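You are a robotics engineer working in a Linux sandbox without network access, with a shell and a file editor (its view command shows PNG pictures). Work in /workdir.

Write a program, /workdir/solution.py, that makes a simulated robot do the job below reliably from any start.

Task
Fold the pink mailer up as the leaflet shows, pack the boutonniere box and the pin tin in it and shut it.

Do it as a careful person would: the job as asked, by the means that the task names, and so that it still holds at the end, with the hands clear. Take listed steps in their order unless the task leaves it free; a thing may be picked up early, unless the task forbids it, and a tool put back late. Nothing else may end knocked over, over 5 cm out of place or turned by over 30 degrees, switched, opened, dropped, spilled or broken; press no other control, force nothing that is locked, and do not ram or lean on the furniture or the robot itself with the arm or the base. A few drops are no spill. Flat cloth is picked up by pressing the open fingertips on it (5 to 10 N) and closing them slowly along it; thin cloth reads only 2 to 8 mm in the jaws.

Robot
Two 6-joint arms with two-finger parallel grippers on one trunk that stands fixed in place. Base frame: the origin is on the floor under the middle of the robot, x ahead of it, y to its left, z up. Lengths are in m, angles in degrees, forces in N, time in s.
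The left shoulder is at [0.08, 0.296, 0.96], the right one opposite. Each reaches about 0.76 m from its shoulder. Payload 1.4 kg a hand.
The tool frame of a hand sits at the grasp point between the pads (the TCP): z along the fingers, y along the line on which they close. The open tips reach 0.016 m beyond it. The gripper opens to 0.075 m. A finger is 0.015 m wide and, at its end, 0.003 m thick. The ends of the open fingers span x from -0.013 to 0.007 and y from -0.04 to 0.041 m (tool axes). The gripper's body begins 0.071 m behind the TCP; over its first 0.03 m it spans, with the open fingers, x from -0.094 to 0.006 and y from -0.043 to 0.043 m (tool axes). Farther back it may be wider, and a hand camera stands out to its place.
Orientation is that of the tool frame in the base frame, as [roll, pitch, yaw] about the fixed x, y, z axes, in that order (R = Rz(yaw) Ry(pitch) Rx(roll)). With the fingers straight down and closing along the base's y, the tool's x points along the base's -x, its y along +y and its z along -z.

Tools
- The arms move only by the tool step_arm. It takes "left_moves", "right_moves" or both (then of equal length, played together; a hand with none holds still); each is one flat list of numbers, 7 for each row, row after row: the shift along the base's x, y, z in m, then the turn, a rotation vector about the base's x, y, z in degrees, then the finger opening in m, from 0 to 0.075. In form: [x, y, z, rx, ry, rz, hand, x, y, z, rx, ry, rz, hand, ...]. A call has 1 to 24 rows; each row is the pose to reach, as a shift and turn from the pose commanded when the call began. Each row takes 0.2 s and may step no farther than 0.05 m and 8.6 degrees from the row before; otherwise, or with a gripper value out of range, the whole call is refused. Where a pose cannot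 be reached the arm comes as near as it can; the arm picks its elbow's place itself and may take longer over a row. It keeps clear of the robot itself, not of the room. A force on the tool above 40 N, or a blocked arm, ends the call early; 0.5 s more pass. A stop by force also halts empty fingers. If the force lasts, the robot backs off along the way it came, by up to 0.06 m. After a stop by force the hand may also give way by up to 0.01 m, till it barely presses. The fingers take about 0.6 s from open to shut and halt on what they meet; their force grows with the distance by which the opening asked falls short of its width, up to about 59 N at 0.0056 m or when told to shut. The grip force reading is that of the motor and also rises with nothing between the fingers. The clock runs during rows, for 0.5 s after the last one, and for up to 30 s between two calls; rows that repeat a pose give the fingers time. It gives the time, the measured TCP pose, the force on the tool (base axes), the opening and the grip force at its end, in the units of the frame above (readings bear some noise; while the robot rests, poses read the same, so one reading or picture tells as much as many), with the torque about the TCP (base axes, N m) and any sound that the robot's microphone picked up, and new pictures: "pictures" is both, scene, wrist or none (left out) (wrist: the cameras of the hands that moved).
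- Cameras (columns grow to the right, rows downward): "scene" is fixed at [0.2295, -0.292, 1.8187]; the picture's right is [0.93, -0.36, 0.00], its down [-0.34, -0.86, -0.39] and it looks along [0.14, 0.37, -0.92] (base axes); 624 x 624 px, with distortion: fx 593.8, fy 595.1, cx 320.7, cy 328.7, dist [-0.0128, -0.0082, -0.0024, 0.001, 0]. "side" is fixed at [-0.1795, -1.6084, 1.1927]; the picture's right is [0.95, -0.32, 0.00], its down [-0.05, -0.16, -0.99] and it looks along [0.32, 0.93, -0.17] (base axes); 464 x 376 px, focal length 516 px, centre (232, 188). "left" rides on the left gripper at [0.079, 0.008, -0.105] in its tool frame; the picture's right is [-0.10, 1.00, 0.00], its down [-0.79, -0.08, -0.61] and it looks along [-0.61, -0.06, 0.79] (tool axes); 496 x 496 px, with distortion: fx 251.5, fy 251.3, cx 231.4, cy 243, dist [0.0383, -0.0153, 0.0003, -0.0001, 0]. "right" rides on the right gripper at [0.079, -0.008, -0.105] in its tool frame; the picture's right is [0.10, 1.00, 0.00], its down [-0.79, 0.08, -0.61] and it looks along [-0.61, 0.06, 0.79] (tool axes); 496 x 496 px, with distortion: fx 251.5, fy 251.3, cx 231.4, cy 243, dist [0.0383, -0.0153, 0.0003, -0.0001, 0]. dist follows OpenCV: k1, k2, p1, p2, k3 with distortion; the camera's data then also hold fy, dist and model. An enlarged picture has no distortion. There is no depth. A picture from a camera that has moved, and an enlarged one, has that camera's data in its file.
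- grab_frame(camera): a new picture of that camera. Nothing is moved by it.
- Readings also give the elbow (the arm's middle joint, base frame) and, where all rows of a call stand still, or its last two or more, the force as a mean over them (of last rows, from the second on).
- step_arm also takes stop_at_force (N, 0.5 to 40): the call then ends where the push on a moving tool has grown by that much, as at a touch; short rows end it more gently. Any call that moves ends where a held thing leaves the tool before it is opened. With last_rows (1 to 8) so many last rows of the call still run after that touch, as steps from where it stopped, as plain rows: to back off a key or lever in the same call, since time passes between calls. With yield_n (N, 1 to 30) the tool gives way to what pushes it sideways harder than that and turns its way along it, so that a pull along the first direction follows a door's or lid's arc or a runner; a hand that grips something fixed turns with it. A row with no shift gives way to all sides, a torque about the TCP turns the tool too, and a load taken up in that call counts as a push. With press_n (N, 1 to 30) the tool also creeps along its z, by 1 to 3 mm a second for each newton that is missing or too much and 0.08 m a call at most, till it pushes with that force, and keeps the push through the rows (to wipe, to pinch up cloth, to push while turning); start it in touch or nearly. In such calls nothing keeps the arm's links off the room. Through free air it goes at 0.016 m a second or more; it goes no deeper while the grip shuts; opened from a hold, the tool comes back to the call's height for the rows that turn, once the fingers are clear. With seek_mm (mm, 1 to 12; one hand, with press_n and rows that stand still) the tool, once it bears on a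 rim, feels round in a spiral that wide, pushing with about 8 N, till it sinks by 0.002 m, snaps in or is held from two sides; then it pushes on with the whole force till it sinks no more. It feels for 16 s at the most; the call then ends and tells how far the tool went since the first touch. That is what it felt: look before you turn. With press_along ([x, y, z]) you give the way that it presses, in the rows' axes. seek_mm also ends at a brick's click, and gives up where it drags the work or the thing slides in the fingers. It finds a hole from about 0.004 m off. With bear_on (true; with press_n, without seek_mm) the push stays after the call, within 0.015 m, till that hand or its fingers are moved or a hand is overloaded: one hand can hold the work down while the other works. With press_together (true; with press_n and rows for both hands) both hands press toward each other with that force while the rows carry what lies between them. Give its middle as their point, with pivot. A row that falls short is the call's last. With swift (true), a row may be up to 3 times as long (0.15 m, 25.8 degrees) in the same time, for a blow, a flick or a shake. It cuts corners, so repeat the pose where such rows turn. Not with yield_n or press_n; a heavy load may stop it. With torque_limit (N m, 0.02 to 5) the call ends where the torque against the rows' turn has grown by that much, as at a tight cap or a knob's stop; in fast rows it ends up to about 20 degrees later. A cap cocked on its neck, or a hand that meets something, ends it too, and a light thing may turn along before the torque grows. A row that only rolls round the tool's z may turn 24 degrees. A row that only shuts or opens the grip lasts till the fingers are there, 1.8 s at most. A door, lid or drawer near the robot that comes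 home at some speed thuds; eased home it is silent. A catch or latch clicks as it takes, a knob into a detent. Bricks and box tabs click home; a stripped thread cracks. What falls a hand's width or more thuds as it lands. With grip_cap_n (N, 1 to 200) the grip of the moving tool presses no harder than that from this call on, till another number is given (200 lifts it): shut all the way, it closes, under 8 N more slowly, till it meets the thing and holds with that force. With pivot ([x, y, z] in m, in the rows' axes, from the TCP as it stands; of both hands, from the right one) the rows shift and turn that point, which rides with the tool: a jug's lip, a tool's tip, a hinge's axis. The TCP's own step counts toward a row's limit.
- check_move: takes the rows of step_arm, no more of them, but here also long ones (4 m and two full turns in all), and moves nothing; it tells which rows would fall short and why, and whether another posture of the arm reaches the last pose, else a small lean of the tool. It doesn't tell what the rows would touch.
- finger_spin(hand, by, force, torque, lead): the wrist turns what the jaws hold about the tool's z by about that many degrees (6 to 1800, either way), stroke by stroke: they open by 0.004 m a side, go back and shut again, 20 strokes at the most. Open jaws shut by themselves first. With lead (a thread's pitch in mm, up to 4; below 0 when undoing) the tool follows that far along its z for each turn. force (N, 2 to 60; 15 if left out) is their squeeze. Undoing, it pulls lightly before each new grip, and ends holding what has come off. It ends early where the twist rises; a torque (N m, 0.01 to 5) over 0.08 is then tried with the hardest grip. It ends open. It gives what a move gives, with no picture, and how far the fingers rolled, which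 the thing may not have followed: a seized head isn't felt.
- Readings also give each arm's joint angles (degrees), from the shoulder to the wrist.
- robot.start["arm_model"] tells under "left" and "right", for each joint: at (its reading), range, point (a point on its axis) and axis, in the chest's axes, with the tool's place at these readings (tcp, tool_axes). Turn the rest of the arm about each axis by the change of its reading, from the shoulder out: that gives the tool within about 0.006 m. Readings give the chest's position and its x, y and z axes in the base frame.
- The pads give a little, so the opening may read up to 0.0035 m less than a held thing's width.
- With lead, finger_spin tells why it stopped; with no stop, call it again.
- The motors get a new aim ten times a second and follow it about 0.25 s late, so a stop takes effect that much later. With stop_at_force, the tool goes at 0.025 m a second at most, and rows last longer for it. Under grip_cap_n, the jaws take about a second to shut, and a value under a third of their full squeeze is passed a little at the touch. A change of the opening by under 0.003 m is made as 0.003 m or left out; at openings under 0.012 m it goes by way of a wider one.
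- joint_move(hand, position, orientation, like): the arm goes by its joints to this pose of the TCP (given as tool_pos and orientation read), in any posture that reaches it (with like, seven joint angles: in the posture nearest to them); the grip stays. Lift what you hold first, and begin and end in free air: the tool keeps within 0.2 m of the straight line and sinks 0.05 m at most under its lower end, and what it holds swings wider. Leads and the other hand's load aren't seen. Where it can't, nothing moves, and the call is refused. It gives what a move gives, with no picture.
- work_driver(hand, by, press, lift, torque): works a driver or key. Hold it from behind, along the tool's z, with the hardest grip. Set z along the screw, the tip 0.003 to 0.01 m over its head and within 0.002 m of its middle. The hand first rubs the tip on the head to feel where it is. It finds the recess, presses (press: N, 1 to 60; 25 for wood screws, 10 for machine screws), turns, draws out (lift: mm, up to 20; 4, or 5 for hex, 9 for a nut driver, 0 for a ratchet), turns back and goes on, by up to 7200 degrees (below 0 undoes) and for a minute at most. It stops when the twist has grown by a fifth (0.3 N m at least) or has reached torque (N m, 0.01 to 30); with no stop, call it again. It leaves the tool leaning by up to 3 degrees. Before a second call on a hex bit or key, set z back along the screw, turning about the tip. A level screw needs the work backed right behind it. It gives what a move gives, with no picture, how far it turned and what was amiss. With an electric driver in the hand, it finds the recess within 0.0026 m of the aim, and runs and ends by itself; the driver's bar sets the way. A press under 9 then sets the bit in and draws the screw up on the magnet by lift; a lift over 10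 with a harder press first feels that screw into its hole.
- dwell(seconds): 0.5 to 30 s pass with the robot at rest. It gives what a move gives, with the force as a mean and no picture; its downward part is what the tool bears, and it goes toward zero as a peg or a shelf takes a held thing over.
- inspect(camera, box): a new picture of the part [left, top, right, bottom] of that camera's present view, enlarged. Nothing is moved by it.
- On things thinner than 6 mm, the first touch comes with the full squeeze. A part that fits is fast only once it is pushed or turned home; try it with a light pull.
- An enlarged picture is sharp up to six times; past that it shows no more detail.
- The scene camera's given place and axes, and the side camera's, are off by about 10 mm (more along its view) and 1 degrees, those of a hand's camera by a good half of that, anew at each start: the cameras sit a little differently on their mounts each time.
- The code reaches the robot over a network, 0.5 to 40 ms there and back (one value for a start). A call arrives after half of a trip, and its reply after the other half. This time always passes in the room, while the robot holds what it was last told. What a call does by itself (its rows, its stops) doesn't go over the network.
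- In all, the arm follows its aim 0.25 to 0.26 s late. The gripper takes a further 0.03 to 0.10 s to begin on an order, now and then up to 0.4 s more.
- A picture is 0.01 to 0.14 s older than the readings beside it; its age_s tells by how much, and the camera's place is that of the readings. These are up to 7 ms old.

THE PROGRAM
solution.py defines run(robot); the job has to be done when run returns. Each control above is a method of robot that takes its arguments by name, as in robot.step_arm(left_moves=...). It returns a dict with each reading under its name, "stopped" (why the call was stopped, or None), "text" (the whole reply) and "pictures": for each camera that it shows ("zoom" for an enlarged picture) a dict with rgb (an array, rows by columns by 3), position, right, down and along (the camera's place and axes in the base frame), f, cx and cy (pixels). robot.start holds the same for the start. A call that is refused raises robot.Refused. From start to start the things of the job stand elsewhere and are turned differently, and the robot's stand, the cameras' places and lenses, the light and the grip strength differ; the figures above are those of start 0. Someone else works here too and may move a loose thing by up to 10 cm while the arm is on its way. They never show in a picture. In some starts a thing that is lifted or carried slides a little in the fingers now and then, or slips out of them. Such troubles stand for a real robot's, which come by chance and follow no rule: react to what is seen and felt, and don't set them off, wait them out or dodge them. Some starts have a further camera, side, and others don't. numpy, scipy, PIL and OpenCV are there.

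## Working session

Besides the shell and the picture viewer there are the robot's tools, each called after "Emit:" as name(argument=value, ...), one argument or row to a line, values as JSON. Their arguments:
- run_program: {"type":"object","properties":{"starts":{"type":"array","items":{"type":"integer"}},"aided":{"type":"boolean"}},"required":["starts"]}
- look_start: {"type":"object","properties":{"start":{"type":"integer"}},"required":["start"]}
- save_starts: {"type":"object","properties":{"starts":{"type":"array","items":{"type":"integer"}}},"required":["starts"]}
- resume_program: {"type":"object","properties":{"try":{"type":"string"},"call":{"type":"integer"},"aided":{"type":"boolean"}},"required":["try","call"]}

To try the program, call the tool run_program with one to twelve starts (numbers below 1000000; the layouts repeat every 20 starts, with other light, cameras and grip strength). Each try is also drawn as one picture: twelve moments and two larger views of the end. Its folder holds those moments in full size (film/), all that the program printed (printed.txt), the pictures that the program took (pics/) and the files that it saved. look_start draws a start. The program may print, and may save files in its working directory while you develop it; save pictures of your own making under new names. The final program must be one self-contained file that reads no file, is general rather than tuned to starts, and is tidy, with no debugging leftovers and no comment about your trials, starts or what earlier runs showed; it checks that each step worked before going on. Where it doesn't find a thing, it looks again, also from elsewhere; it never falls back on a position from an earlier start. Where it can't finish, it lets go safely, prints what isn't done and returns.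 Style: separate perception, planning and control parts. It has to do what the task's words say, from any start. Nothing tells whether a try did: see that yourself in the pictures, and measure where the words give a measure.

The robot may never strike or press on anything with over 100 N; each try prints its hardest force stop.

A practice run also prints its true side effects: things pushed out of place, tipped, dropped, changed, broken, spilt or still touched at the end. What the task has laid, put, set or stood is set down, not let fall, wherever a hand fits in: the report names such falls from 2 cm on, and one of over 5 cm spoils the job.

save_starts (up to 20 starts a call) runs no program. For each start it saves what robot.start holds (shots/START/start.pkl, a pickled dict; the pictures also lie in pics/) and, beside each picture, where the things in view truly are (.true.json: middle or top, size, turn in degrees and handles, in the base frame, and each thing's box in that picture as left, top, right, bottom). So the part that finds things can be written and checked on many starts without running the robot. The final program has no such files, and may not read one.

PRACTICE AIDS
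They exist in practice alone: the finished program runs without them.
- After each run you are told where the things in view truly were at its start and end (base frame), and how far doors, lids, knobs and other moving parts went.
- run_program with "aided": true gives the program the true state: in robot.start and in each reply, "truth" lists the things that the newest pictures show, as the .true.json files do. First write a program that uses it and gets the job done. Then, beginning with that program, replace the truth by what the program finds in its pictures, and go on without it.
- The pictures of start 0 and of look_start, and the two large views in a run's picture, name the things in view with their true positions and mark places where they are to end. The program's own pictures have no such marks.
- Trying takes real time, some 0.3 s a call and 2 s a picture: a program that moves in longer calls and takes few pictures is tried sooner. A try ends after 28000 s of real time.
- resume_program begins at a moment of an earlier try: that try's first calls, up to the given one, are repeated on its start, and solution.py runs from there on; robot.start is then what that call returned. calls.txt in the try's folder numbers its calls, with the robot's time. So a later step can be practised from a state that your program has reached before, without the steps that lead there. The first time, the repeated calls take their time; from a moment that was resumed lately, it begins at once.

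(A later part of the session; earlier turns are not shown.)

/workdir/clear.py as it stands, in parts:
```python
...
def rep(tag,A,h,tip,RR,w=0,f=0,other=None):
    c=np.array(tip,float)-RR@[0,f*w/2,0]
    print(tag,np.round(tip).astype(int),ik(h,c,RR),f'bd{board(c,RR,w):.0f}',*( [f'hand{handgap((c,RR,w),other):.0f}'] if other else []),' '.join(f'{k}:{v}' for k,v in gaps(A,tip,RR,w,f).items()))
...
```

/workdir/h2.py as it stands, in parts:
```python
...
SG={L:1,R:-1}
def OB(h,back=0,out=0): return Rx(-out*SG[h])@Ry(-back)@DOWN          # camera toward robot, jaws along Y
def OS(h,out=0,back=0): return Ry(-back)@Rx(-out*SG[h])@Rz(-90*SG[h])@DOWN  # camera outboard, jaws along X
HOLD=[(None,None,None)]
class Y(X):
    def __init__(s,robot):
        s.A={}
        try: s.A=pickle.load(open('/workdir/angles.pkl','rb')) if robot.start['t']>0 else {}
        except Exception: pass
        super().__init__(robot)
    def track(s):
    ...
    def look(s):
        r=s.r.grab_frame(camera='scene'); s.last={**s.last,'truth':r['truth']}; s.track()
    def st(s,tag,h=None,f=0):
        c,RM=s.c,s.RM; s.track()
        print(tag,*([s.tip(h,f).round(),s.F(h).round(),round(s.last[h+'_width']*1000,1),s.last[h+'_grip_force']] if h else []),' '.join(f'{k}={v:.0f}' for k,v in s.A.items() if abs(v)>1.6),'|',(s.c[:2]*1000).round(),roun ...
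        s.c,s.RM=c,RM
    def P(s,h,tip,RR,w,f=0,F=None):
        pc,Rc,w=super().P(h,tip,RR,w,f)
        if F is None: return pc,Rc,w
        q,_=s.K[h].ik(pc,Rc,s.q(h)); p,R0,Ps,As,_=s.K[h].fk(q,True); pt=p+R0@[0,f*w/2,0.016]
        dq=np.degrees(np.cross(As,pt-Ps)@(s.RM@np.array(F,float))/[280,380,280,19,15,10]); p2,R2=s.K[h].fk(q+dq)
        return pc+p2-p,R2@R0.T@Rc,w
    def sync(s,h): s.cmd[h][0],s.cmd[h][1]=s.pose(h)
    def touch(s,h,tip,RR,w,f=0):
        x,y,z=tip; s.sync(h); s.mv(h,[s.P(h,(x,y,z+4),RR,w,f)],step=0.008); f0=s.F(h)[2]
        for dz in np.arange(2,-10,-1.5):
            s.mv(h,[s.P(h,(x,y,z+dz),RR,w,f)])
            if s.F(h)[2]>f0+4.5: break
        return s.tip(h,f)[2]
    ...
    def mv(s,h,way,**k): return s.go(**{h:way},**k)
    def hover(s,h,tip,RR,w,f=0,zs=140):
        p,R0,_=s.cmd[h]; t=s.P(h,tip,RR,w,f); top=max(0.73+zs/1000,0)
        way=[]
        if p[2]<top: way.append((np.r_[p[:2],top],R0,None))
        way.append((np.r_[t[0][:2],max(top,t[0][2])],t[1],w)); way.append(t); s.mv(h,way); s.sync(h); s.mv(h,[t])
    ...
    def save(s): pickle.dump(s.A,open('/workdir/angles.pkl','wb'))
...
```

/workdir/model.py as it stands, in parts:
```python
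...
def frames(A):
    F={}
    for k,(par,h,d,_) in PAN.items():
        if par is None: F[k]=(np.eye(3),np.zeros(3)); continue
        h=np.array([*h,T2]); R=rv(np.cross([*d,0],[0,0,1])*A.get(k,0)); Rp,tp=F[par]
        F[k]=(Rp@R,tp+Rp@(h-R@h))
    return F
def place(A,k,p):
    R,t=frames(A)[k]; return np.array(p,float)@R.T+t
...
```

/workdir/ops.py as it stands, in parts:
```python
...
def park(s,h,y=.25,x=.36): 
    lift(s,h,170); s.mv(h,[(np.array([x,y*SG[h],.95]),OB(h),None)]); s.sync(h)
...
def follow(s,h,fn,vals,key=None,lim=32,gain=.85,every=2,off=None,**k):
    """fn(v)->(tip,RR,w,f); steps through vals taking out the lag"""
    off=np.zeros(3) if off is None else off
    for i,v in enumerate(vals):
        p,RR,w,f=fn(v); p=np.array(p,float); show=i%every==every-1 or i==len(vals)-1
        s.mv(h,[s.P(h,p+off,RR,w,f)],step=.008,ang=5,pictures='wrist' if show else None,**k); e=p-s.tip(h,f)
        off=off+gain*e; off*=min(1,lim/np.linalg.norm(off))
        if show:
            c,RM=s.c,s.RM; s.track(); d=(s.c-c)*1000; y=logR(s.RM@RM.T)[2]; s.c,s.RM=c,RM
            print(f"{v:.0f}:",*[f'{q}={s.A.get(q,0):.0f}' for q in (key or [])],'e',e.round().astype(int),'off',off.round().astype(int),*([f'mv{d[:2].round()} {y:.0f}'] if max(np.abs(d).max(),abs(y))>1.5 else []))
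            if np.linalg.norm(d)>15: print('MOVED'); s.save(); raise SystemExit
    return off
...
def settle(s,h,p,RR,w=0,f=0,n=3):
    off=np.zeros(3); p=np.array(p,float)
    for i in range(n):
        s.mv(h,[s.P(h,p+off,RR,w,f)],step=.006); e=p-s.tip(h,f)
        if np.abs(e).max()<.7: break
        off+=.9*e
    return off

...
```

View /workdir/runs/049_start3/film.png

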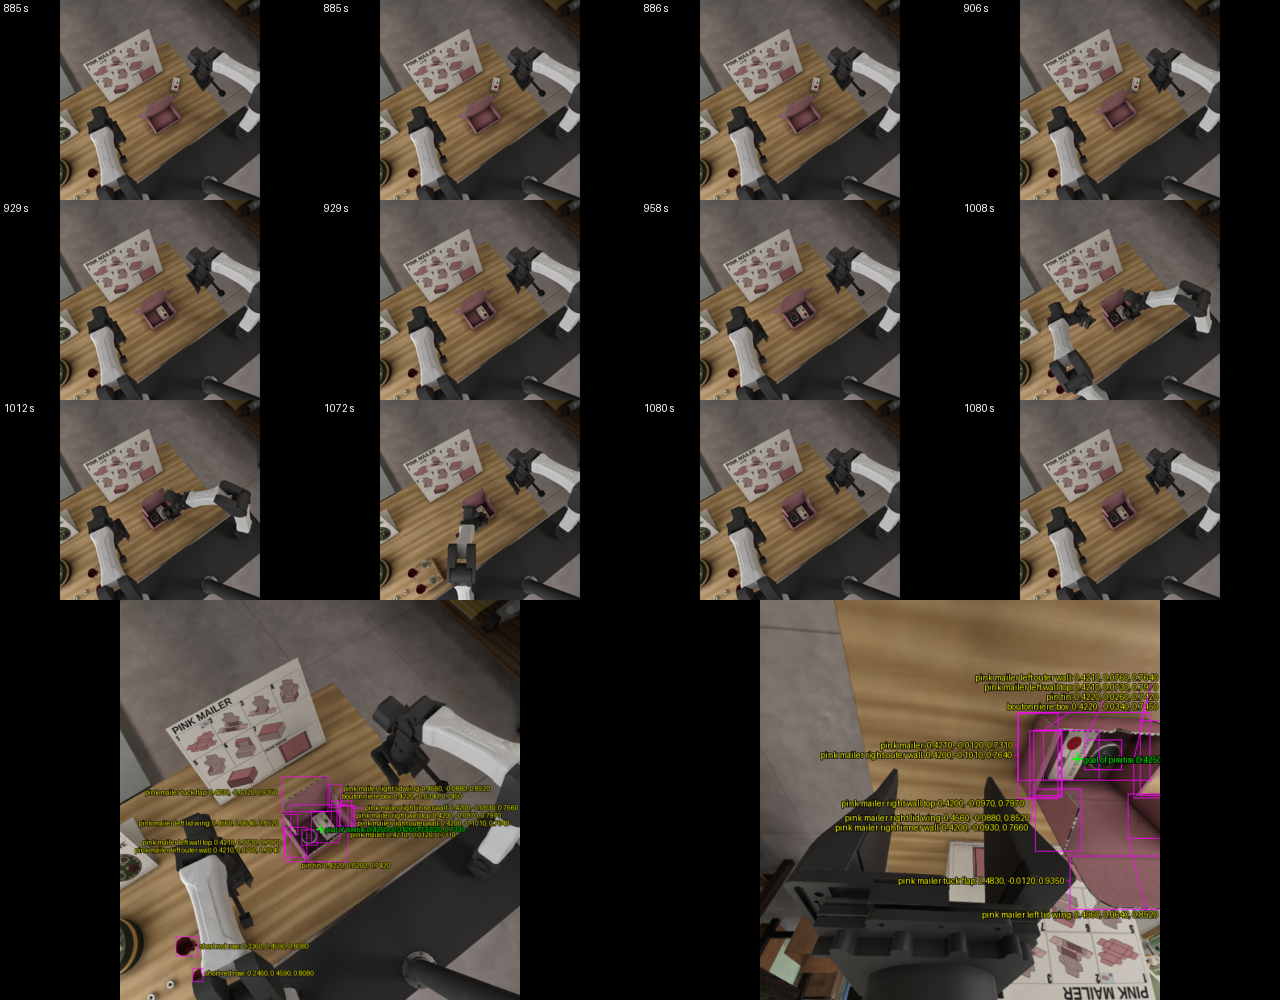

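```bash
cd /workdir
cat >> ops.py <<'E'
def pressT(s,h,F=30):
    RR=OB(h,5,28); xy=(-5,86*SG[h]); s.hover(h,np.array([*xy,69])-RR[:,2]*30,RR,0,zs=150); settle(s,h,(*xy,76),RR)
    z=s.touch(h,(*xy,71),RR,0); u=np.array([0,-SG[h]*.2,-.98]); s.G=lambda k,dz=0: s.P(h,(*xy,z-.5+dz),RR,0,0,u*F*k); s.mv(h,[s.G(k) for k in (.2,.4,.6,.8,1)],pictures='wrist'); s.st('pressT',h); s.track()
def unT(s,h):
    s.mv(h,[s.G(k) for k in (.8,.6,.4,.2,0)]+[s.G(0,6)],step=.006); s.mv(h,[s.G(0,50)]); s.sync(h); park(s,h); s.look()
LID=np.array([(0,0,-5),(20,5,-5),(40,5,-3),(60,5,0),(75,5,0),(88,6,5),(87,30,12),(85,55,20),(78,72,25),(66,84,28),(56,96,30),(52,108,32),(53,117,35),(62,115,35),(73,106,35)],float)
def lidfn(h,r=33,y=-5):
    def fn(u):
        Ld,K,bk=[np.interp(u,range(len(LID)),c) for c in LID.T]; A=dict(B=90,L=Ld,K=K); RR=OS(h,45,bk); n=-frames(A)['K'][0][:,2]
        return place(A,'K',[231.8+r,y*SG[h],0])+n*(6*abs(RR[:,0]@n)+2*abs(RR[:,1]@n)),RR,0,0
    return fn
def shut(s,h):
    fn=lidfn(h); p,RR=fn(0)[:2]; q=p+[28,0,0]; s.mv(h,[s.P(h,q+[0,SG[h]*130,30],RR,0)]); s.sync(h); s.mv(h,[s.P(h,q,RR,0)],step=.015); s.sync(h)
    off=follow(s,h,fn,np.arange(0,5.1,.5),['L','K','lW','rW'],every=4,lim=10); off=follow(s,h,fn,np.arange(5.5,14.1,.5),['L','K'],every=2,off=off,lim=26)
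    p,RR=fn(14)[:2]; s.mv(h,[s.P(h,p+off*k,RR,0) for k in (.7,.4,0)]+[s.P(h,p+[-15,0,5],RR,0)],step=.005); s.mv(h,[s.P(h,p+[-20,0,60],RR,0)],step=.015,pictures='wrist'); s.sync(h); s.look(); s.st('in')
    RR=OS(h,35,10); top=lambda a: place(dict(B=90,L=a),'L',[215,0,0])+[0,0,4]; s.mv(h,[s.P(h,top(s.A['L'])+[0,0,15],RR,0)],step=.012); s.sync(h)
    s.mv(h,[s.P(h,top(a),RR,0,0,(0,0,-4)) for a in np.linspace(s.A['L'],90,6)],step=.005,pictures='wrist'); s.st('pressed',h)
    s.mv(h,[s.P(h,top(90),RR,0,0,(0,0,-12))],step=.005,pictures='wrist'); s.st('pressed',h); s.last=s.r.dwell(seconds=10)
    s.mv(h,[s.P(h,top(90)+[0,0,5],RR,0)],step=.005); s.mv(h,[s.P(h,top(90)+[0,0,70],RR,0)]); s.sync(h); park(s,h); s.look(); s.st('shut')
E
python3 - <<'E'
from ops import *
from clear import *
A0=dict(F=90,B=90,lFE=90,lBE=90,lO=90,lT=90,lI=90,rO=90,rT=90,rI=90,rFE=90,rBE=90,lW=93,rW=93)
fn=lidfn(L); H=(np.array([-5,-86,71.]),OB(R,5,28),0)
for a in (0,30,60): rep('hold',dict(A0,L=a),R,*H)
for u in (0,1,3,5,7,9,11,12,14):
    A=dict(A0,L=LID[u,0],K=LID[u,1]); p,RR,w,f=fn(u); rep(u,A,L,p,RR,w*1000,f,H)
import pickle
pickle.dump(dict(A0,L=0,K=0),open('/workdir/angles.pkl','wb'))
E
tail -1 runs/049_start3/calls.txt
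cat > solution.py <<'E'
import sys,os; sys.path.insert(0,'/workdir')
from ops import *
def run(robot):
    b=Y(robot); b.look(); pressT(b,R); shut(b,L); unT(b,R); b.last=robot.dwell(seconds=20); b.look(); b.st('end'); b.save()
E
```

```text
hold [ -5 -86  71] m56 bd134 L:12@d74 rO:3@d-3 rT:2@d-1 rI:5@d-5 rW:10@d75
hold [ -5 -86  71] m56 bd134 L:10@d75 rO:3@d-3 rT:2@d-1 rI:5@d-5 rW:8@d-3
hold [ -5 -86  71] m56 bd134 rO:3@d-3 rT:2@d-1 rI:5@d-5 rW:6@d-3
0 [ 60  -5 210] m15 bd279 hand90 K:-5@d34
1 [ 10  -5 202] m35 bd230 hand87 K:0@d0
3 [-66  -5 142] m52 bd131 hand78 K:0@d0
5 [-87  -5  74] m40 bd94 hand85 K:0@d0
7 [-79  -5  55] m29 bd69 hand92 K:0@d0
9 [-66  -5  86] m27 bd74 hand90 K:0@d0
11 [-47  -5 106] m29 bd90 hand80 K:1@d1
12 [-43  -5 102] m28 bd84 hand80 K:1@d1
14 [-55  -5  66] m24 bd61 hand83 F:-1@d7 L:10@d42 K:1@d-0
732 1080.2 s grab_frame
```

Emit:
resume_program(
  try="049_start3",
  call=732,
  aided=true,
)

```text
start 3: the program ran to its end; ended at 1182 s after 63 calls; force stops 0; side effects: none; picture: runs/050_start3/film.png
truly, at the start (base frame, m): pink mailer middle [0.357, -0.023, 0.731], turned -95.0 degrees; boutonniere box middle [0.467, -0.245, 0.742], turned 132.0 degrees; pink mailer inside top [0.361, -0.023, 0.733], turned -95.0 degrees; pin tin middle [0.489, 0.353, 0.739], turned 49.0 degrees; pink mailer left wall top middle [0.371, 0.134, 0.731], turned to 0.0 degrees (shut 90.0, open 0.0); pink mailer left inner wall middle [0.374, 0.169, 0.731], turned to 0.0 degrees (shut 90.0, open 0.0); pink mailer left outer wall middle [0.368, 0.098, 0.731], turned to -0.0 degrees (shut 90.0, open 0.0); pink mailer left front ear middle [0.279, 0.095, 0.731], turned to -0.0 degrees (shut 90.0, open 0.0); pink mailer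 left back ear middle [0.454, 0.079, 0.731], turned to 0.0 degrees (shut 90.0, open 0.0); short cream rose middle [0.336, 0.383, 0.808], turned -90.0 degrees; short cream rose middle [0.246, 0.383, 0.808], turned -90.0 degrees; pink mailer front wall middle [0.269, -0.015, 0.731], turned to 0.0 degrees (shut 90.0, open 0.0); pink mailer left lid wing middle [0.542, 0.062, 0.731], turned to 0.0 degrees (shut 90.0, open 0.0); pink mailer back wall middle [0.446, -0.031, 0.731], turned to -0.0 degrees (shut 90.0, open 0.0); short red rose middle [0.336, 0.459, 0.808], turned -90.0 degrees; pink mailer lid middle [0.533, -0.038, 0.731], turned to -0.0 degrees (shut 90.0, open 0.0)
truly, at the end (base frame, m): pink mailer middle [0.421, -0.01, 0.731], turned -90.0 degrees; boutonniere box middle [0.422, -0.033, 0.745], turned 180.0 degrees; pink mailer inside top [0.425, -0.01, 0.733], turned -90.0 degrees; pin tin middle [0.422, 0.028, 0.742], turned 60.0 degrees; short cream rose middle [0.336, 0.383, 0.808], turned -90.0 degrees; pink mailer right lid wing middle [0.417, -0.086, 0.807], turned to 92.6 degrees (shut 90.0, open 0.0); pink mailer right wall top middle [0.42, -0.096, 0.797], turned to 84.4 degrees (shut 90.0, open 0.0); short red rose middle [0.336, 0.459, 0.808], turned -90.0 degrees; pink mailer left lid wing middle [0.417, 0.065, 0.807], turned to 92.7 degrees (shut 90.0, open 0.0); pink mailer left wall top middle [0.421, 0.075, 0.797], turned to 80.4 degrees (shut 90.0, open 0.0); pink mailer right outer wall middle [0.42, -0.099, 0.764], turned to 89.6 degrees (shut 90.0, open 0.0); pink mailer right inner wall middle [0.42, -0.092, 0.765], turned to 94.9 degrees (shut 90.0, open 0.0); pink mailer tuck flap middle [0.358, -0.01, 0.867], turned to 14.5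 degrees (shut 90.0, open 0.0); short red rose middle [0.246, 0.459, 0.808], turned -90.0 degrees; pink mailer left outer wall middle [0.421, 0.078, 0.764], turned to 89.7 degrees (shut 90.0, open 0.0); pink mailer left inner wall middle [0.421, 0.071, 0.766], turned to 98.9 degrees (shut 90.0, open 0.0)
truly, parts that move: pink mailer left wall top turns from 90 (shut) to 0 (open) degrees: 0 at the start, 0 to 80.4 on the way, 80.4 at the end; pink mailer left inner wall turns from 90 (shut) to 0 (open) degrees: 0 at the start, 0 to 99 on the way, 98.9 at the end; pink mailer left outer wall turns from 90 (shut) to 0 (open) degrees: -0 at the start, -0 to 89.7 on the way, 89.7 at the end; pink mailer left front ear turns from 90 (shut) to 0 (open) degrees: -0 at the start, -0 to 89.5 on the way, 89.5 at the end; pink mailer left back ear turns from 90 (shut) to 0 (open) degrees: 0 at the start, 0 to 89.5 on the way, 89.5 at the end; pink mailer front wall turns from 90 (shut) to 0 (open) degrees: 0 at the start, 0 to 91.2 on the way, 90.7 at the end; pink mailer left lid wing turns from 90 (shut) to 0 (open) degrees: 0 at the start, -8.7 to 155.3 on the way, 92.7 at the end; pink mailer back wall turns from 90 (shut) to 0 (open) degrees: -0 at the start, -0 to 91.2 on the way, 90.8 at the end
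pressT [ -9. -85.  65.] [-1. -6. 28.] 0.0 41.7 F=90 B=89 lFE=90 lBE=90 lO=90 lT=80 lI=90 rO=90 rT=83 rI=97 rFE=90 rBE=90 lW=93 rW=93 | [421. -12.] -0.2
2: L=29 K=3 lW=93 rW=93 e [ 1  0 -1] off [-8  1  1]
4: L=66 K=3 lW=93 rW=93 e [ 0  0 -1] off [-5  2 -1]
5: L=88 K=3 lW=93 rW=93 e [ 2 -1  1] off [-1  1  0]
6: L=88 K=11 e [-2  7 -7] off [-4 10 -8]
7: L=87 K=41 e [11 -3  7] off [ 4 14 -8]
8: L=88 K=31 e [-6  3 -4] off [ 5 13 -5]
9: L=83 K=21 e [ 0 -5  3] off [0 3 0]
10: L=74 K=20 e [-1  1  0] off [-2  2  0]
11: L=72 K=20 e [ 0 -1  1] off [-1  1  1]
12: L=72 K=20 e [ 0  1 -1] off [-2  2 -1]
13: L=82 K=20 e [-1 -1  0] off [-4  1 -2]
14: L=88 K=18 e [-5  5 -8] off [ -8   5 -10]
in F=91 B=91 lFE=90 lBE=90 lO=90 lT=80 lI=99 rO=90 rT=84 rI=95 rFE=90 rBE=90 lW=93 rW=93 L=64 K=18 | [420. -11.] -0.2
pressed [-38.   5.  73.] [-3.  4. 12.] 0.0 41.9 F=91 B=91 lFE=90 lBE=90 lO=90 lT=80 lI=99 rO=90 rT=84 rI=95 rFE=90 rBE=90 lW=93 rW=93 L=88 K=15 | [420. -11.] -0.2
pressed [-40.   6.  71.] [-4.  7. 24.] 0.0 41.6 F=91 B=91 lFE=90 lBE=90 lO=90 lT=80 lI=99 rO=90 rT=84 rI=95 rFE=90 rBE=90 lW=93 rW=93 L=88 K=10 | [420. -11.] -0.3
shut F=91 B=91 lFE=90 lBE=90 lO=90 lT=80 lI=99 rO=90 rT=85 rI=95 rFE=90 rBE=90 lW=93 rW=93 L=55 K=14 | [420. -11.] -0.3
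end F=91 B=91 lFE=90 lBE=90 lO=90 lT=80 lI=99 rO=90 rT=84 rI=95 rFE=90 rBE=90 lW=93 rW=93 L=55 K=14 | [421. -10.] -0.3
```

```bash
cd /workdir; python3 - <<'E'
from ops import *
for K in (10,30,45,60,70,80,85,90,95):
    for Ld in np.arange(90,40,-.25):
        Rk,t=frames(dict(B=90.5,L=Ld,K=K))['K']; c=(np.array([-57.4,0,66.1])-t)@Rk
        if c[2]>3 or c[0]>290: break
    print(K,Ld,c.round(),place(dict(B=90.5,L=Ld,K=K),'K',[231.8+36,0,0]).round())
s=open('ops.py').read()
s=s.replace("p,RR,w,f=fn(v); p=np.array(p,float); show","p,RR,w,f,*FF=fn(v); p=np.array(p,float); show").replace("s.mv(h,[s.P(h,p+off,RR,w,f)],step=.008,ang=5","s.mv(h,[s.P(h,p+off,RR,w,f,*FF)],step=.008,ang=5")
a=s.index("LID=np.array"); b=s.index("    RR=OS(h,35,10); top=")
s=s[:a]+'''LID=np.array([(0,0,-5,0,0),(25,3,-5,1.5,0),(50,3,-3,1.5,0),(70,3,0,1.5,0),(87,4,5,2,0),(88,15,8,6,0),(88,30,12,6.5,0),(87,45,18,6.5,0),(85,60,24,6.5,0),(81,73,28,6.5,1.5),(72,82,30,6.5,2.5),(63,90,32,6.5,2),(55,99,33,6.5,1),(52,108,34,6.5,0),(53,116,35,6.5,-1),(62,114,35,6,-1),(72,107,35,5,-1)],float)
def lidfn(h,r=36,y=-5):
    def fn(u):
        Ld,K,bk,N,T=[np.interp(u,range(len(LID)),c) for c in LID.T]; A=dict(B=90.5,L=Ld,K=K); RR=OS(h,45,bk); Rk=frames(A)['K'][0]; n=-Rk[:,2]
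        return place(A,'K',[231.8+r,y*SG[h],0])+n*(6*abs(RR[:,0]@n)+2*abs(RR[:,1]@n)),RR,0,0,-n*N-Rk[:,0]*T
    return fn
def shut(s,h,u0=0):
    fn=lidfn(h); p,RR=fn(0)[:2]; q=p+[28,0,0]; s.mv(h,[s.P(h,q+[0,SG[h]*130,30],RR,0)]); s.sync(h); s.mv(h,[s.P(h,q,RR,0)],step=.015); s.sync(h)
    off=follow(s,h,fn,np.arange(0,4.1,.5),['L','K'],every=9,lim=8,gain=.6); off=follow(s,h,fn,np.arange(4.5,16.1,.5),['L','K'],every=2,off=off,lim=12,gain=.6)
    p,RR,_,_,F=fn(16); s.mv(h,[s.P(h,p+off*k,RR,0,0,F*k) for k in (.7,.4,0)]+[s.P(h,p+[-15,0,5],RR,0)],step=.005); s.mv(h,[s.P(h,p+[-20,0,60],RR,0)],step=.015,pictures='wrist'); s.sync(h); s.look(); s.st('in')
    if s.A['K']<80: return
'''+s[b:].replace("(0,0,-12)","(0,0,-7)")
open('ops.py','w').write(s)
import pickle
A0=dict(F=90,B=90,lFE=90,lBE=90,lO=90,lT=90,lI=90,rO=90,rT=90,rI=90,rFE=90,rBE=90,lW=93,rW=93)
pickle.dump(dict(A0,L=0,K=0),open('/workdir/angles.pkl','wb'))
E
```

```text
10 88.75 [235.   0.   3.] [-90.   0.  64.]
30 88.0 [237.   0.   3.] [-86.   0.  54.]
45 87.25 [238.   0.   3.] [-81.   0.  48.]
60 85.75 [241.   0.   3.] [-75.   0.  45.]
70 83.75 [244.   0.   3.] [-71.   0.  46.]
80 80.25 [251.   0.   3.] [-66.   0.  51.]
85 77.25 [257.   0.   3.] [-64.   0.  56.]
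90 73.0 [265.   0.   3.] [-61.   0.  64.]
95 67.25 [276.   0.   3.] [-58.   0.  75.]
```

Emit:
resume_program(
  try="049_start3",
  call=732,
  aided=true,
)

```text
start 3: the program ran to its end; ended at 1160 s after 58 calls; force stops 0; side effects: mailer flap is still touched; picture: runs/051_start3/film.png
truly, at the start (base frame, m): pink mailer middle [0.357, -0.023, 0.731], turned -95.0 degrees; boutonniere box middle [0.467, -0.245, 0.742], turned 132.0 degrees; pink mailer inside top [0.361, -0.023, 0.733], turned -95.0 degrees; pin tin middle [0.489, 0.353, 0.739], turned 49.0 degrees; pink mailer left wall top middle [0.371, 0.134, 0.731], turned to 0.0 degrees (shut 90.0, open 0.0); pink mailer left inner wall middle [0.374, 0.169, 0.731], turned to 0.0 degrees (shut 90.0, open 0.0); pink mailer left outer wall middle [0.368, 0.098, 0.731], turned to -0.0 degrees (shut 90.0, open 0.0); pink mailer left front ear middle [0.279, 0.095, 0.731], turned to -0.0 degrees (shut 90.0, open 0.0); pink mailer left back ear middle [0.454, 0.079, 0.731], turned to 0.0 degrees (shut 90.0, open 0.0); short cream rose middle [0.336, 0.383, 0.808], turned -90.0 degrees; short cream rose middle [0.246, 0.383, 0.808], turned -90.0 degrees; pink mailer front wall middle [0.269, -0.015, 0.731], turned to 0.0 degrees (shut 90.0, open 0.0); pink mailer left lid wing middle [0.542, 0.062, 0.731], turned to 0.0 degrees (shut 90.0, open 0.0); pink mailer back wall middle [0.446, -0.031, 0.731], turned to -0.0 degrees (shut 90.0, open 0.0); short red rose middle [0.336, 0.459, 0.808], turned -90.0 degrees; pink mailer lid middle [0.533, -0.038, 0.731], turned to -0.0 degrees (shut 90.0, open 0.0)
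truly, at the end (base frame, m): pink mailer middle [0.421, -0.011, 0.731], turned -90.0 degrees; boutonniere box middle [0.422, -0.033, 0.745], turned 180.0 degrees; pink mailer inside top [0.425, -0.011, 0.733], turned -90.0 degrees; pin tin middle [0.422, 0.028, 0.742], turned 60.0 degrees; pink mailer tuck flap middle [0.348, -0.011, 0.846], turned to 19.8 degrees (shut 90.0, open 0.0); pink mailer lid middle [0.426, -0.011, 0.82], turned to 63.9 degrees (shut 90.0, open 0.0); pink mailer front wall middle [0.364, -0.011, 0.764], turned to 90.6 degrees (shut 90.0, open 0.0); pink mailer left lid wing middle [0.416, 0.065, 0.798], turned to 92.7 degrees (shut 90.0, open 0.0); pink mailer right lid wing middle [0.416, -0.087, 0.798], turned to 92.6 degrees (shut 90.0, open 0.0); pink mailer left wall top middle [0.421, 0.074, 0.797], turned to 80.4 degrees (shut 90.0, open 0.0); pink mailer right wall top middle [0.42, -0.096, 0.797], turned to 84.4 degrees (shut 90.0, open 0.0); pink mailer left inner wall middle [0.421, 0.071, 0.766], turned to 98.9 degrees (shut 90.0, open 0.0); pink mailer right inner wall middle [0.42, -0.092, 0.765], turned to 94.9 degrees (shut 90.0, open 0.0); pink mailer left outer wall middle [0.421, 0.078, 0.764], turned to 89.7 degrees (shut 90.0, open 0.0); pink mailer right outer wall middle [0.42, -0.099, 0.764], turned to 89.6 degrees (shut 90.0, open 0.0); pink mailer back wall middle [0.477, -0.011, 0.764], turned to 90.8 degrees (shut 90.0, open 0.0)
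truly, parts that move: pink mailer left wall top turns from 90 (shut) to 0 (open) degrees: 0 at the start, 0 to 80.4 on the way, 80.4 at the end; pink mailer left inner wall turns from 90 (shut) to 0 (open) degrees: 0 at the start, 0 to 98.9 on the way, 98.9 at the end; pink mailer left outer wall turns from 90 (shut) to 0 (open) degrees: -0 at the start, -0 to 89.7 on the way, 89.7 at the end; pink mailer left front ear turns from 90 (shut) to 0 (open) degrees: -0 at the start, -0 to 89.5 on the way, 89.5 at the end; pink mailer left back ear turns from 90 (shut) to 0 (open) degrees: 0 at the start, 0 to 0 on the way, 0 at the end; pink mailer front wall turns from 90 (shut) to 0 (open) degrees: 0 at the start, 0 to 91.2 on the way, 90.6 at the end; pink mailer left lid wing turns from 90 (shut) to 0 (open) degrees: 0 at the start, 0 to 92.7 on the way, 92.7 at the end; pink mailer back wall turns from 90 (shut) to 0 (open) degrees: -0 at the start, -0 to 91.2 on the way, 90.8 at the end
pressT [ -9. -85.  65.] [-1. -6. 28.] 0.0 41.7 F=90 B=89 lFE=90 lBE=90 lO=90 lT=80 lI=90 rO=90 rT=83 rI=97 rFE=90 rBE=90 lW=93 rW=93 | [421. -12.] -0.2
4: L=86 K=3 e [ 0 -1 -1] off [-1 -1  3]
5: L=88 K=15 e [-1 -1  1] off [-2 -3  4]
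6: L=87 K=26 e [ 1  3 -1] off [-3 -2  4]
7: L=87 K=35 e [ 0  4 -4] off [-3  3 -1]
8: L=87 K=45 e [ 1  3 -3] off [-1  7 -4]
9: L=87 K=46 e [-4  6 -9] off [-3  8 -8]
10: L=88 K=20 e [-15  -2  -6] off [-10   2  -7]
11: L=81 K=20 e [-9 -2 -3] off [-11   0  -5]
12: L=76 K=20 e [-5 -3  0] off [-11  -2  -4]
13: L=75 K=20 e [-1 -2  2] off [-11  -5  -2]
14: L=74 K=20 e [-3  0 -2] off [-11  -4  -2]
15: L=82 K=20 e [-6  1 -4] off [-11  -2  -5]
16: L=88 K=20 e [-10   3 -11] off [-10   1  -7]
in F=91 B=91 lFE=90 lBE=90 lO=90 lT=80 lI=99 rO=90 rT=85 rI=95 rFE=90 rBE=90 lW=93 rW=93 L=64 K=20 | [420. -11.] -0.2
end F=91 B=91 lFE=90 lBE=90 lO=90 lT=80 lI=99 rO=90 rT=84 rI=95 rFE=90 rBE=90 lW=93 rW=93 L=64 K=20 | [420. -11.] -0.2
```

```bash
cd /workdir
python3 - <<'E'
s=open('ops.py').read()
a=s.index("LID=np.array"); b=s.index("    p,RR,_,_,F=fn(16)")
s=s[:a]+'''def kgrip(h,out=45,y=25,r=34):
    def fn(Ld,K,d=0):
        A=dict(B=90,L=Ld,K=K); RR=Ry(-Ld-K)@OS(h,out,0); return place(A,'K',[231.8+r,SG[h]*y,1.5])-RR[:,2]*d,RR
    return fn
def creaseK(s,h,top=100):
    fn=kgrip(h); L0,K0=s.A.get('L',0),s.A.get('K',0); p,RR=fn(L0,K0,70); s.mv(h,[s.P(h,p+[0,SG[h]*60,0],RR,.05),s.P(h,p,RR,.05)]); s.sync(h); o=settle(s,h,*fn(L0,K0),.05)
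    G=lambda Ld,K,w=0,d=0: s.P(h,fn(Ld,K,d)[0]+o,fn(Ld,K)[1],w)
    s.mv(h,[G(L0,K0)]+HOLD*4,grip_cap_n=30,pictures='wrist'); s.st('gripK',h)
    s.mv(h,[G(-12*k,top*k) for k in np.linspace(0,1,14)[1:]],pictures='wrist'); s.st('topK',h); s.last=s.r.dwell(seconds=10)
    s.mv(h,[G(-12*k,top*(.6+.4*k)) for k in np.linspace(1,0,7)[1:]]); s.mv(h,[G(0,top*.6,.04)]+HOLD,grip_cap_n=200); s.mv(h,[G(0,top*.6,.04,70)],step=.015,pictures='wrist'); s.sync(h); s.look(); s.st('restK')
def lidtab(L0,K0): return np.array([(L0,K0,0,0,0),(L0+5,K0+14,3,2.5,0),(L0+10,K0+28,8,5,0),(max(L0+12,18),98,14,6.5,0),(30,104,22,6.5,0),(42,110,29,6.5,0),(53,116,35,6.5,-1),(62,114,35,6,-1),(72,107,35,5,-1)],float)
def lidfn(h,tab,r=34,y=-5):
    def fn(u):
        Ld,K,bk,N,T=[np.interp(u,range(len(tab)),c) for c in tab.T]; A=dict(B=90.5,L=Ld,K=K); RR=OS(h,45,bk); Rk=frames(A)['K'][0]; n=-Rk[:,2]
        return place(A,'K',[231.8+r,y*SG[h],0])+n*(6*abs(RR[:,0]@n)+2*abs(RR[:,1]@n)),RR,0,0,-n*N-Rk[:,0]*T
    return fn
def shut(s,h):
    fn=lidfn(h,lidtab(s.A['L'],s.A['K'])); p,RR=fn(0)[:2]; q=p+[0,0,20]; s.mv(h,[s.P(h,q+[-20,SG[h]*90,20],RR,0)]); s.sync(h); s.mv(h,[s.P(h,q,RR,0)],step=.015); o=settle(s,h,p+[0,0,4],RR)
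    off=follow(s,h,fn,np.arange(0,8.1,.5),['L','K'],every=2,off=o,lim=12,gain=.6)
'''+s[b:].replace("fn(16)","fn(8)")
open('ops.py','w').write(s)
import pickle
A0=dict(F=90,B=90,lFE=90,lBE=90,lO=90,lT=90,lI=90,rO=90,rT=90,rI=90,rFE=90,rBE=90,lW=93,rW=93)
pickle.dump(dict(A0,L=0,K=0),open('/workdir/angles.pkl','wb'))
from ops import *
from clear import *
H=(np.array([-5,-86,71.]),OB(R,5,28),0); fn=kgrip(L)
for k in (0,.3,.6,1): rep(k,dict(A0,L=-12*k,K=100*k),L,*fn(-12*k,100*k),3,0,H)
tab=lidtab(0,60); fn=lidfn(L,tab)
for u in (0,2,4,6): rep(u,dict(A0,L=tab[u,0],K=tab[u,1]),L,*fn(u)[:4],H)
E
cat > solution.py <<'E'
import sys,os; sys.path.insert(0,'/workdir')
from ops import *
def run(robot):
    b=Y(robot); b.look(); pressT(b,R); creaseK(b,L); shut(b,L); unT(b,R); b.last=robot.dwell(seconds=20); b.look(); b.st('end'); b.save()
E
```

```text
0 [ 56  25 211] m29 bd270 hand116 K:-0@d38
0.3 [ 48  25 207] m54 bd233 hand112 K:-0@d5
0.6 [ 43  25 197] m36 bd165 hand103 K:-0@d15
1 [ 45  25 176] m0 FAIL64 bd54 hand90 K:-0@d15 lW:10@d52
0 [ 28  -5 199] m39 bd240 hand85 K:0@d1
2 [  1  -5 176] m53 bd197 hand75 K:0@d0
4 [-29  -5 142] m44 bd143 hand67 K:1@d-0
6 [-45  -5 100] m27 bd82 hand82 K:1@d0
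```

Emit:
resume_program(
  try="049_start3",
  call=732,
  aided=true,
)

```text
start 3: the program ran to its end; ended at 1173 s after 54 calls; force stops 0; side effects: none; picture: runs/052_start3/film.png
truly, at the start (base frame, m): pink mailer middle [0.357, -0.023, 0.731], turned -95.0 degrees; boutonniere box middle [0.467, -0.245, 0.742], turned 132.0 degrees; pink mailer inside top [0.361, -0.023, 0.733], turned -95.0 degrees; pin tin middle [0.489, 0.353, 0.739], turned 49.0 degrees; pink mailer left wall top middle [0.371, 0.134, 0.731], turned to 0.0 degrees (shut 90.0, open 0.0); pink mailer left inner wall middle [0.374, 0.169, 0.731], turned to 0.0 degrees (shut 90.0, open 0.0); pink mailer left outer wall middle [0.368, 0.098, 0.731], turned to -0.0 degrees (shut 90.0, open 0.0); pink mailer left front ear middle [0.279, 0.095, 0.731], turned to -0.0 degrees (shut 90.0, open 0.0); pink mailer left back ear middle [0.454, 0.079, 0.731], turned to 0.0 degrees (shut 90.0, open 0.0); short cream rose middle [0.336, 0.383, 0.808], turned -90.0 degrees; short cream rose middle [0.246, 0.383, 0.808], turned -90.0 degrees; pink mailer front wall middle [0.269, -0.015, 0.731], turned to 0.0 degrees (shut 90.0, open 0.0); pink mailer left lid wing middle [0.542, 0.062, 0.731], turned to 0.0 degrees (shut 90.0, open 0.0); pink mailer back wall middle [0.446, -0.031, 0.731], turned to -0.0 degrees (shut 90.0, open 0.0); short red rose middle [0.336, 0.459, 0.808], turned -90.0 degrees; pink mailer lid middle [0.533, -0.038, 0.731], turned to -0.0 degrees (shut 90.0, open 0.0)
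truly, at the end (base frame, m): pink mailer middle [0.421, -0.01, 0.731], turned -90.0 degrees; boutonniere box middle [0.422, -0.033, 0.745], turned 180.0 degrees; pink mailer inside top [0.425, -0.011, 0.733], turned -90.0 degrees; pin tin middle [0.423, 0.028, 0.742], turned 59.0 degrees; pink mailer front wall middle [0.364, -0.01, 0.764], turned to 90.3 degrees (shut 90.0, open 0.0); pink mailer tuck flap middle [0.445, -0.011, 0.919], turned to 60.7 degrees (shut 90.0, open 0.0); pink mailer left lid wing middle [0.45, 0.065, 0.85], turned to 92.7 degrees (shut 90.0, open 0.0); pink mailer left wall top middle [0.421, 0.075, 0.797], turned to 80.4 degrees (shut 90.0, open 0.0); pink mailer lid middle [0.474, -0.011, 0.851], turned to 2.1 degrees (shut 90.0, open 0.0); pink mailer right lid wing middle [0.449, -0.087, 0.85], turned to 92.6 degrees (shut 90.0, open 0.0); pink mailer right wall top middle [0.42, -0.096, 0.797], turned to 90.1 degrees (shut 90.0, open 0.0); pink mailer left inner wall middle [0.421, 0.071, 0.766], turned to 98.9 degrees (shut 90.0, open 0.0); pink mailer right inner wall middle [0.42, -0.092, 0.765], turned to 89.3 degrees (shut 90.0, open 0.0); pink mailer left outer wall middle [0.421, 0.078, 0.764], turned to 89.7 degrees (shut 90.0, open 0.0); pink mailer right outer wall middle [0.42, -0.099, 0.764], turned to 89.6 degrees (shut 90.0, open 0.0); pink mailer back wall middle [0.477, -0.011, 0.764], turned to 90.8 degrees (shut 90.0, open 0.0)
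truly, parts that move: pink mailer left wall top turns from 90 (shut) to 0 (open) degrees: 0 at the start, 0 to 80.4 on the way, 80.4 at the end; pink mailer left inner wall turns from 90 (shut) to 0 (open) degrees: 0 at the start, 0 to 98.9 on the way, 98.9 at the end; pink mailer left outer wall turns from 90 (shut) to 0 (open) degrees: -0 at the start, -0 to 89.7 on the way, 89.7 at the end; pink mailer left front ear turns from 90 (shut) to 0 (open) degrees: -0 at the start, -0 to 89.5 on the way, 89.5 at the end; pink mailer left back ear turns from 90 (shut) to 0 (open) degrees: 0 at the start, 0 to 89.5 on the way, 89.5 at the end; pink mailer front wall turns from 90 (shut) to 0 (open) degrees: 0 at the start, 0 to 90.3 on the way, 90.3 at the end; pink mailer left lid wing turns from 90 (shut) to 0 (open) degrees: 0 at the start, 0 to 92.7 on the way, 92.7 at the end; pink mailer back wall turns from 90 (shut) to 0 (open) degrees: -0 at the start, -0 to 91.1 on the way, 90.8 at the end
pressT [ -9. -85.  65.] [ 1. -6. 26.] 0.0 41.7 F=90 B=89 lFE=90 lBE=90 lO=90 lT=80 lI=90 rO=90 rT=88 rI=92 rFE=90 rBE=90 lW=93 rW=93 | [421. -12.] -0.2
gripK [ 61.  25. 210.] [ 0.  1. -0.] 2.4 32.4 F=90 B=89 lFE=90 lBE=90 lO=90 lT=80 lI=99 rO=90 rT=89 rI=91 rFE=90 rBE=90 lW=93 rW=93 | [420. -12.] -0.2
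IK left [ 44.  24. 174.] 0.04 [ 38.  40. 144. -88.  82. -88.]
NOTE left hand out of reach, approached as far as the arm can: row 14 (row 14: joint 4 at its end (1 is at the shoulder); short by 0.004 m and 4.0 degrees)
topK [ 46.  25. 179.] [-1.  3.  3.] 2.4 33.3 F=90 B=88 lFE=90 lBE=90 lO=90 lT=80 lI=99 rO=90 rT=90 rI=90 rFE=90 rBE=90 lW=93 rW=93 L=-9 K=94 | [420. -12.] -0.2
restK F=90 B=89 lFE=90 lBE=90 lO=90 lT=80 lI=99 rO=90 rT=91 rI=89 rFE=90 rBE=90 lW=93 rW=93 K=55 | [421. -11.] -0.3
0: L=7 K=61 e [ 1 -1  2] off [0 2 0]
2: L=10 K=78 e [ 0 -1  2] off [0 0 2]
2: L=14 K=93 e [-3 -1  0] off [-2 -2  3]
4: L=16 K=105 e [-3 -1 -1] off [-7 -4  2]
4: L=2 K=61 e [-1 -4  2] off [-10  -7   2]
6: L=2 K=61 e [-2  0 -2] off [-10  -6  -1]
6: L=2 K=61 e [-3  0 -2] off [-11  -4  -4]
8: L=2 K=61 e [-2  0 -1] off [-11  -4  -4]
8: L=2 K=61 e [-1  0 -1] off [-11  -3  -4]
in F=90 B=91 lFE=90 lBE=90 lO=90 lT=80 lI=99 rO=90 rT=91 rI=89 rFE=90 rBE=90 lW=93 rW=93 L=2 K=61 | [421. -11.] -0.4
end F=90 B=91 lFE=90 lBE=90 lO=90 lT=80 lI=99 rO=90 rT=90 rI=89 rFE=90 rBE=90 lW=93 rW=93 L=2 K=61 | [421. -11.] -0.4
```

```bash
cd /workdir; python3 - <<'E'
s=open('ops.py').read()
a=s.index("def lidtab"); b=s.index("    if s.A['K']<80: return")
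s=s[:a]+'''def lidtab(L0,K0): return np.array([(L0,K0,0,30,0),(L0+5,K0+14,0,30,2),(L0+10,80,-3,30,4),(22,84,-8,25,4),(35,90,-12,6,4),(45,104,-20,0,2),(53,117,-20,0,0),(62,116,-20,0,0),(71,110,-20,0,0)],float)
def lidfn(h,tab,r=34,y=-5):
    def fn(u):
        Ld,K,bk,c,N=[np.interp(u,range(len(tab)),c) for c in tab.T]; A=dict(B=90.5,L=Ld,K=K); n=-frames(A)['K'][0][:,2]
        p=place(A,'K',[231.8+r,y*SG[h],0]); d=place(A,'L',[231.8-40,0,-c])-p; b=max(bk,np.degrees(np.arctan2(d[2],d[0]))); RR=OS(h,45,b); b=np.radians(b)
        w=min(75,d[0]*np.cos(b)+d[2]*np.sin(b)+c*.7)
        return p+4.2*np.array([-np.sin(b),0,np.cos(b)]),RR,w/1000,int(-np.sign(RR[0,1])),-n*N
    return fn
def shut(s,h):
    fn=lidfn(h,lidtab(s.A['L'],s.A['K'])); p,RR,w,f,_=fn(0); q=p+[0,0,20]; s.mv(h,[s.P(h,q+[-20,SG[h]*90,30],RR,w,f)]); s.sync(h); s.mv(h,[s.P(h,q,RR,w,f)],step=.015); o=settle(s,h,p+[0,0,4],RR,w,f)
    off=follow(s,h,fn,np.arange(0,8.1,.5),['L','K'],every=2,off=o,lim=10,gain=.6); s.st('tucked',h,f)
    p,RR,w,f,F=fn(8); s.mv(h,[s.P(h,p+off+[-8,0,3],RR,w+.016,f)]+HOLD); s.mv(h,[s.P(h,p+[-15,0,60],RR,w+.016,f)],step=.015,pictures='wrist'); s.sync(h); s.look(); s.st('in')
'''+s[b:]
s=s.replace("def creaseK(s,h,top=100)","def creaseK(s,h,top=92)")
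open('ops.py','w').write(s)
import pickle
A0=dict(F=90,B=90,lFE=90,lBE=90,lO=90,lT=90,lI=90,rO=90,rT=90,rI=90,rFE=90,rBE=90,lW=93,rW=93)
pickle.dump(dict(A0,L=0,K=0),open('/workdir/angles.pkl','wb'))
from ops import *
from clear import *
H=(np.array([-5,-86,71.]),OB(R,5,28),0)
tab=lidtab(0,55); fn=lidfn(L,tab)
for u in range(9): p,RR,w,f,F=fn(u); rep(f'{u} {w*1000:.0f}',dict(A0,L=tab[u,0],K=tab[u,1]),L,p,RR,w*1000,f,H)
E
```

```text
0 75 [ 28  -5 202] m29 bd252 hand87 K:-0@d2
1 75 [ 13  -5 191] m36 bd235 hand82 K:-0@d1
2 75 [  2  -5 180] m36 bd223 hand75 K:-0@d1
3 75 [-19  -5 164] m38 bd203 hand68 K:0@d0
4 63 [-36  -5 142] m45 bd182 hand65 L:8@d-4 K:1@d-0
5 48 [-41  -5 120] m51 bd162 hand65 L:0@d0 K:1@d-0
6 42 [-41  -5 103] m48 bd146 hand66 L:0@d0 K:1@d-1
7 42 [-46  -5  88] m39 bd119 hand68 L:0@d0 K:1@d-1
8 45 [-51  -5  71] m32 bd92 hand70 F:3@d3 L:0@d0 K:1@d-1
```

Emit:
resume_program(
  try="049_start3",
  call=732,
  aided=true,
)

```text
start 3: the program ran to its end; ended at 1171 s after 54 calls; force stops 0; side effects: mailer lid is still touched; picture: runs/053_start3/film.png
truly, at the start (base frame, m): pink mailer middle [0.357, -0.023, 0.731], turned -95.0 degrees; boutonniere box middle [0.467, -0.245, 0.742], turned 132.0 degrees; pink mailer inside top [0.361, -0.023, 0.733], turned -95.0 degrees; pin tin middle [0.489, 0.353, 0.739], turned 49.0 degrees; pink mailer left wall top middle [0.371, 0.134, 0.731], turned to 0.0 degrees (shut 90.0, open 0.0); pink mailer left inner wall middle [0.374, 0.169, 0.731], turned to 0.0 degrees (shut 90.0, open 0.0); pink mailer left outer wall middle [0.368, 0.098, 0.731], turned to -0.0 degrees (shut 90.0, open 0.0); pink mailer left front ear middle [0.279, 0.095, 0.731], turned to -0.0 degrees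 (shut 90.0, open 0.0); pink mailer left back ear middle [0.454, 0.079, 0.731], turned to 0.0 degrees (shut 90.0, open 0.0); short cream rose middle [0.336, 0.383, 0.808], turned -90.0 degrees; short cream rose middle [0.246, 0.383, 0.808], turned -90.0 degrees; pink mailer front wall middle [0.269, -0.015, 0.731], turned to 0.0 degrees (shut 90.0, open 0.0); pink mailer left lid wing middle [0.542, 0.062, 0.731], turned to 0.0 degrees (shut 90.0, open 0.0); pink mailer back wall middle [0.446, -0.031, 0.731], turned to -0.0 degrees (shut 90.0, open 0.0); short red rose middle [0.336, 0.459, 0.808], turned -90.0 degrees; pink mailer lid middle [0.533, -0.038, 0.731], turned to -0.0 degrees (shut 90.0, open 0.0)
truly, at the end (base frame, m): pink mailer middle [0.384, 0.002, 0.731], turned -78.0 degrees; boutonniere box middle [0.391, -0.019, 0.745], turned -167.0 degrees; pink mailer inside top [0.388, 0.003, 0.733], turned -78.0 degrees; pin tin middle [0.377, 0.042, 0.742], turned 72.0 degrees; pink mailer tuck flap middle [0.37, -0.001, 0.904], turned to 53.8 degrees (shut 90.0, open 0.0); pink mailer lid middle [0.418, 0.009, 0.847], turned to 21.6 degrees (shut 90.0, open 0.0); pink mailer right lid wing middle [0.412, -0.07, 0.838], turned to 92.6 degrees (shut 90.0, open 0.0); pink mailer left lid wing middle [0.38, 0.079, 0.838], turned to 92.5 degrees (shut 90.0, open 0.0); pink mailer right wall top middle [0.402, -0.081, 0.797], turned to 81.1 degrees (shut 90.0, open 0.0); pink mailer left wall top middle [0.367, 0.085, 0.797], turned to 80.5 degrees (shut 90.0, open 0.0); pink mailer front wall middle [0.329, -0.01, 0.764], turned to 90.2 degrees (shut 90.0, open 0.0); pink mailer back wall middle [0.439, 0.014, 0.764], turned to 91.0 degrees (shut 90.0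, open 0.0); pink mailer right inner wall middle [0.401, -0.078, 0.766], turned to 98.2 degrees (shut 90.0, open 0.0); pink mailer right outer wall middle [0.403, -0.084, 0.764], turned to 89.6 degrees (shut 90.0, open 0.0); pink mailer right front ear middle [0.371, -0.088, 0.763], turned to 89.5 degrees (shut 90.0, open 0.0); pink mailer left inner wall middle [0.367, 0.082, 0.766], turned to 98.8 degrees (shut 90.0, open 0.0)
truly, parts that move: pink mailer left wall top turns from 90 (shut) to 0 (open) degrees: 0 at the start, 0 to 80.5 on the way, 80.5 at the end; pink mailer left inner wall turns from 90 (shut) to 0 (open) degrees: 0 at the start, 0 to 98.9 on the way, 98.8 at the end; pink mailer left outer wall turns from 90 (shut) to 0 (open) degrees: -0 at the start, -0 to 89.7 on the way, 89.7 at the end; pink mailer left front ear turns from 90 (shut) to 0 (open) degrees: -0 at the start, -0 to -0 on the way, -0 at the end; pink mailer left back ear turns from 90 (shut) to 0 (open) degrees: 0 at the start, 0 to 89.5 on the way, 89.5 at the end; pink mailer front wall turns from 90 (shut) to 0 (open) degrees: 0 at the start, 0 to 90.3 on the way, 90.2 at the end; pink mailer left lid wing turns from 90 (shut) to 0 (open) degrees: 0 at the start, 0 to 92.7 on the way, 92.5 at the end; pink mailer back wall turns from 90 (shut) to 0 (open) degrees: -0 at the start, -0 to 91.2 on the way, 91 at the end
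pressT [-10. -87.  65.] [ 1. -4. 25.] 0.0 42.2 F=90 B=89 lFE=90 lBE=90 lO=90 lT=80 lI=90 rO=90 rT=80 rI=99 rFE=90 rBE=90 lW=93 rW=93 | [420. -12.] -0.1
gripK [ 60.  26. 211.] [ 3. -1.  1.] 9.6 0.2 F=90 B=89 lFE=90 lBE=90 lO=90 lT=80 lI=99 rO=90 rT=81 rI=99 rFE=90 rBE=90 lW=93 rW=93 | [421. -12.] -0.3
topK [ 47.  25. 181.] [-1.  3.  3.] 2.4 33.3 F=90 B=87 lFE=90 lBE=90 lO=90 lT=80 lI=99 rO=90 rT=81 rI=99 rFE=90 rBE=90 lW=93 rW=93 L=-8 K=90 | [421. -12.] -0.2
restK F=90 B=89 lFE=90 lBE=90 lO=90 lT=80 lI=99 rO=90 rT=81 rI=99 rFE=90 rBE=91 lW=93 rW=93 K=52 | [421. -11.] -0.4
0: L=7 K=58 e [1 0 3] off [ 3  1 -1]
2: L=11 K=68 e [-1 -2  1] off [ 2 -1  1]
2: L=12 K=89 e [0 0 2] off [ 0 -1  2]
4: L=3 K=54 e [-6 -1  1] off [-4 -2  4]
NOTE stopped in row 3 (left hand): the held thing left the tool; the commanded pose is now the measured one
4: L=6 K=66 e [-19   0  -1] off [-10  -1   1] mv[-8.  1.] 2
6: L=14 K=71 e [-15  -1  -7] off [-10  -1  -3] mv[-11.   1.] 3
6: L=27 K=71 e [-12  -1  -9] off [-9 -1 -5] mv[-11.   1.] 2
8: L=39 K=71 e [-15  -1 -11] off [-8 -1 -6] mv[-11.   1.] 2
8: L=44 K=71 e [-17  -1 -13] off [-8 -1 -6] mv[-11.   1.] 2
tucked [-23.  -4.  85.] [-7.  3. 18.] 53.4 49.4 F=90 B=85 lFE=90 lBE=90 lO=90 lT=80 lI=99 rO=90 rT=81 rI=98 rFE=90 rBE=91 lW=93 rW=93 L=44 K=71 | [410. -10.] 1.4
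in F=90 B=91 lFE=90 lBE=90 lO=90 lT=80 lI=99 rO=90 rT=81 rI=98 rFE=90 rBE=91 lW=93 rW=92 L=25 K=54 | [393.  -7.] 8.0
end F=90 B=91 lFE=90 lBE=90 lO=90 lT=80 lI=99 rO=90 rT=81 rI=98 rFE=90 rBE=91 lW=92 rW=93 L=22 K=54 | [384.   2.] 12.0
```

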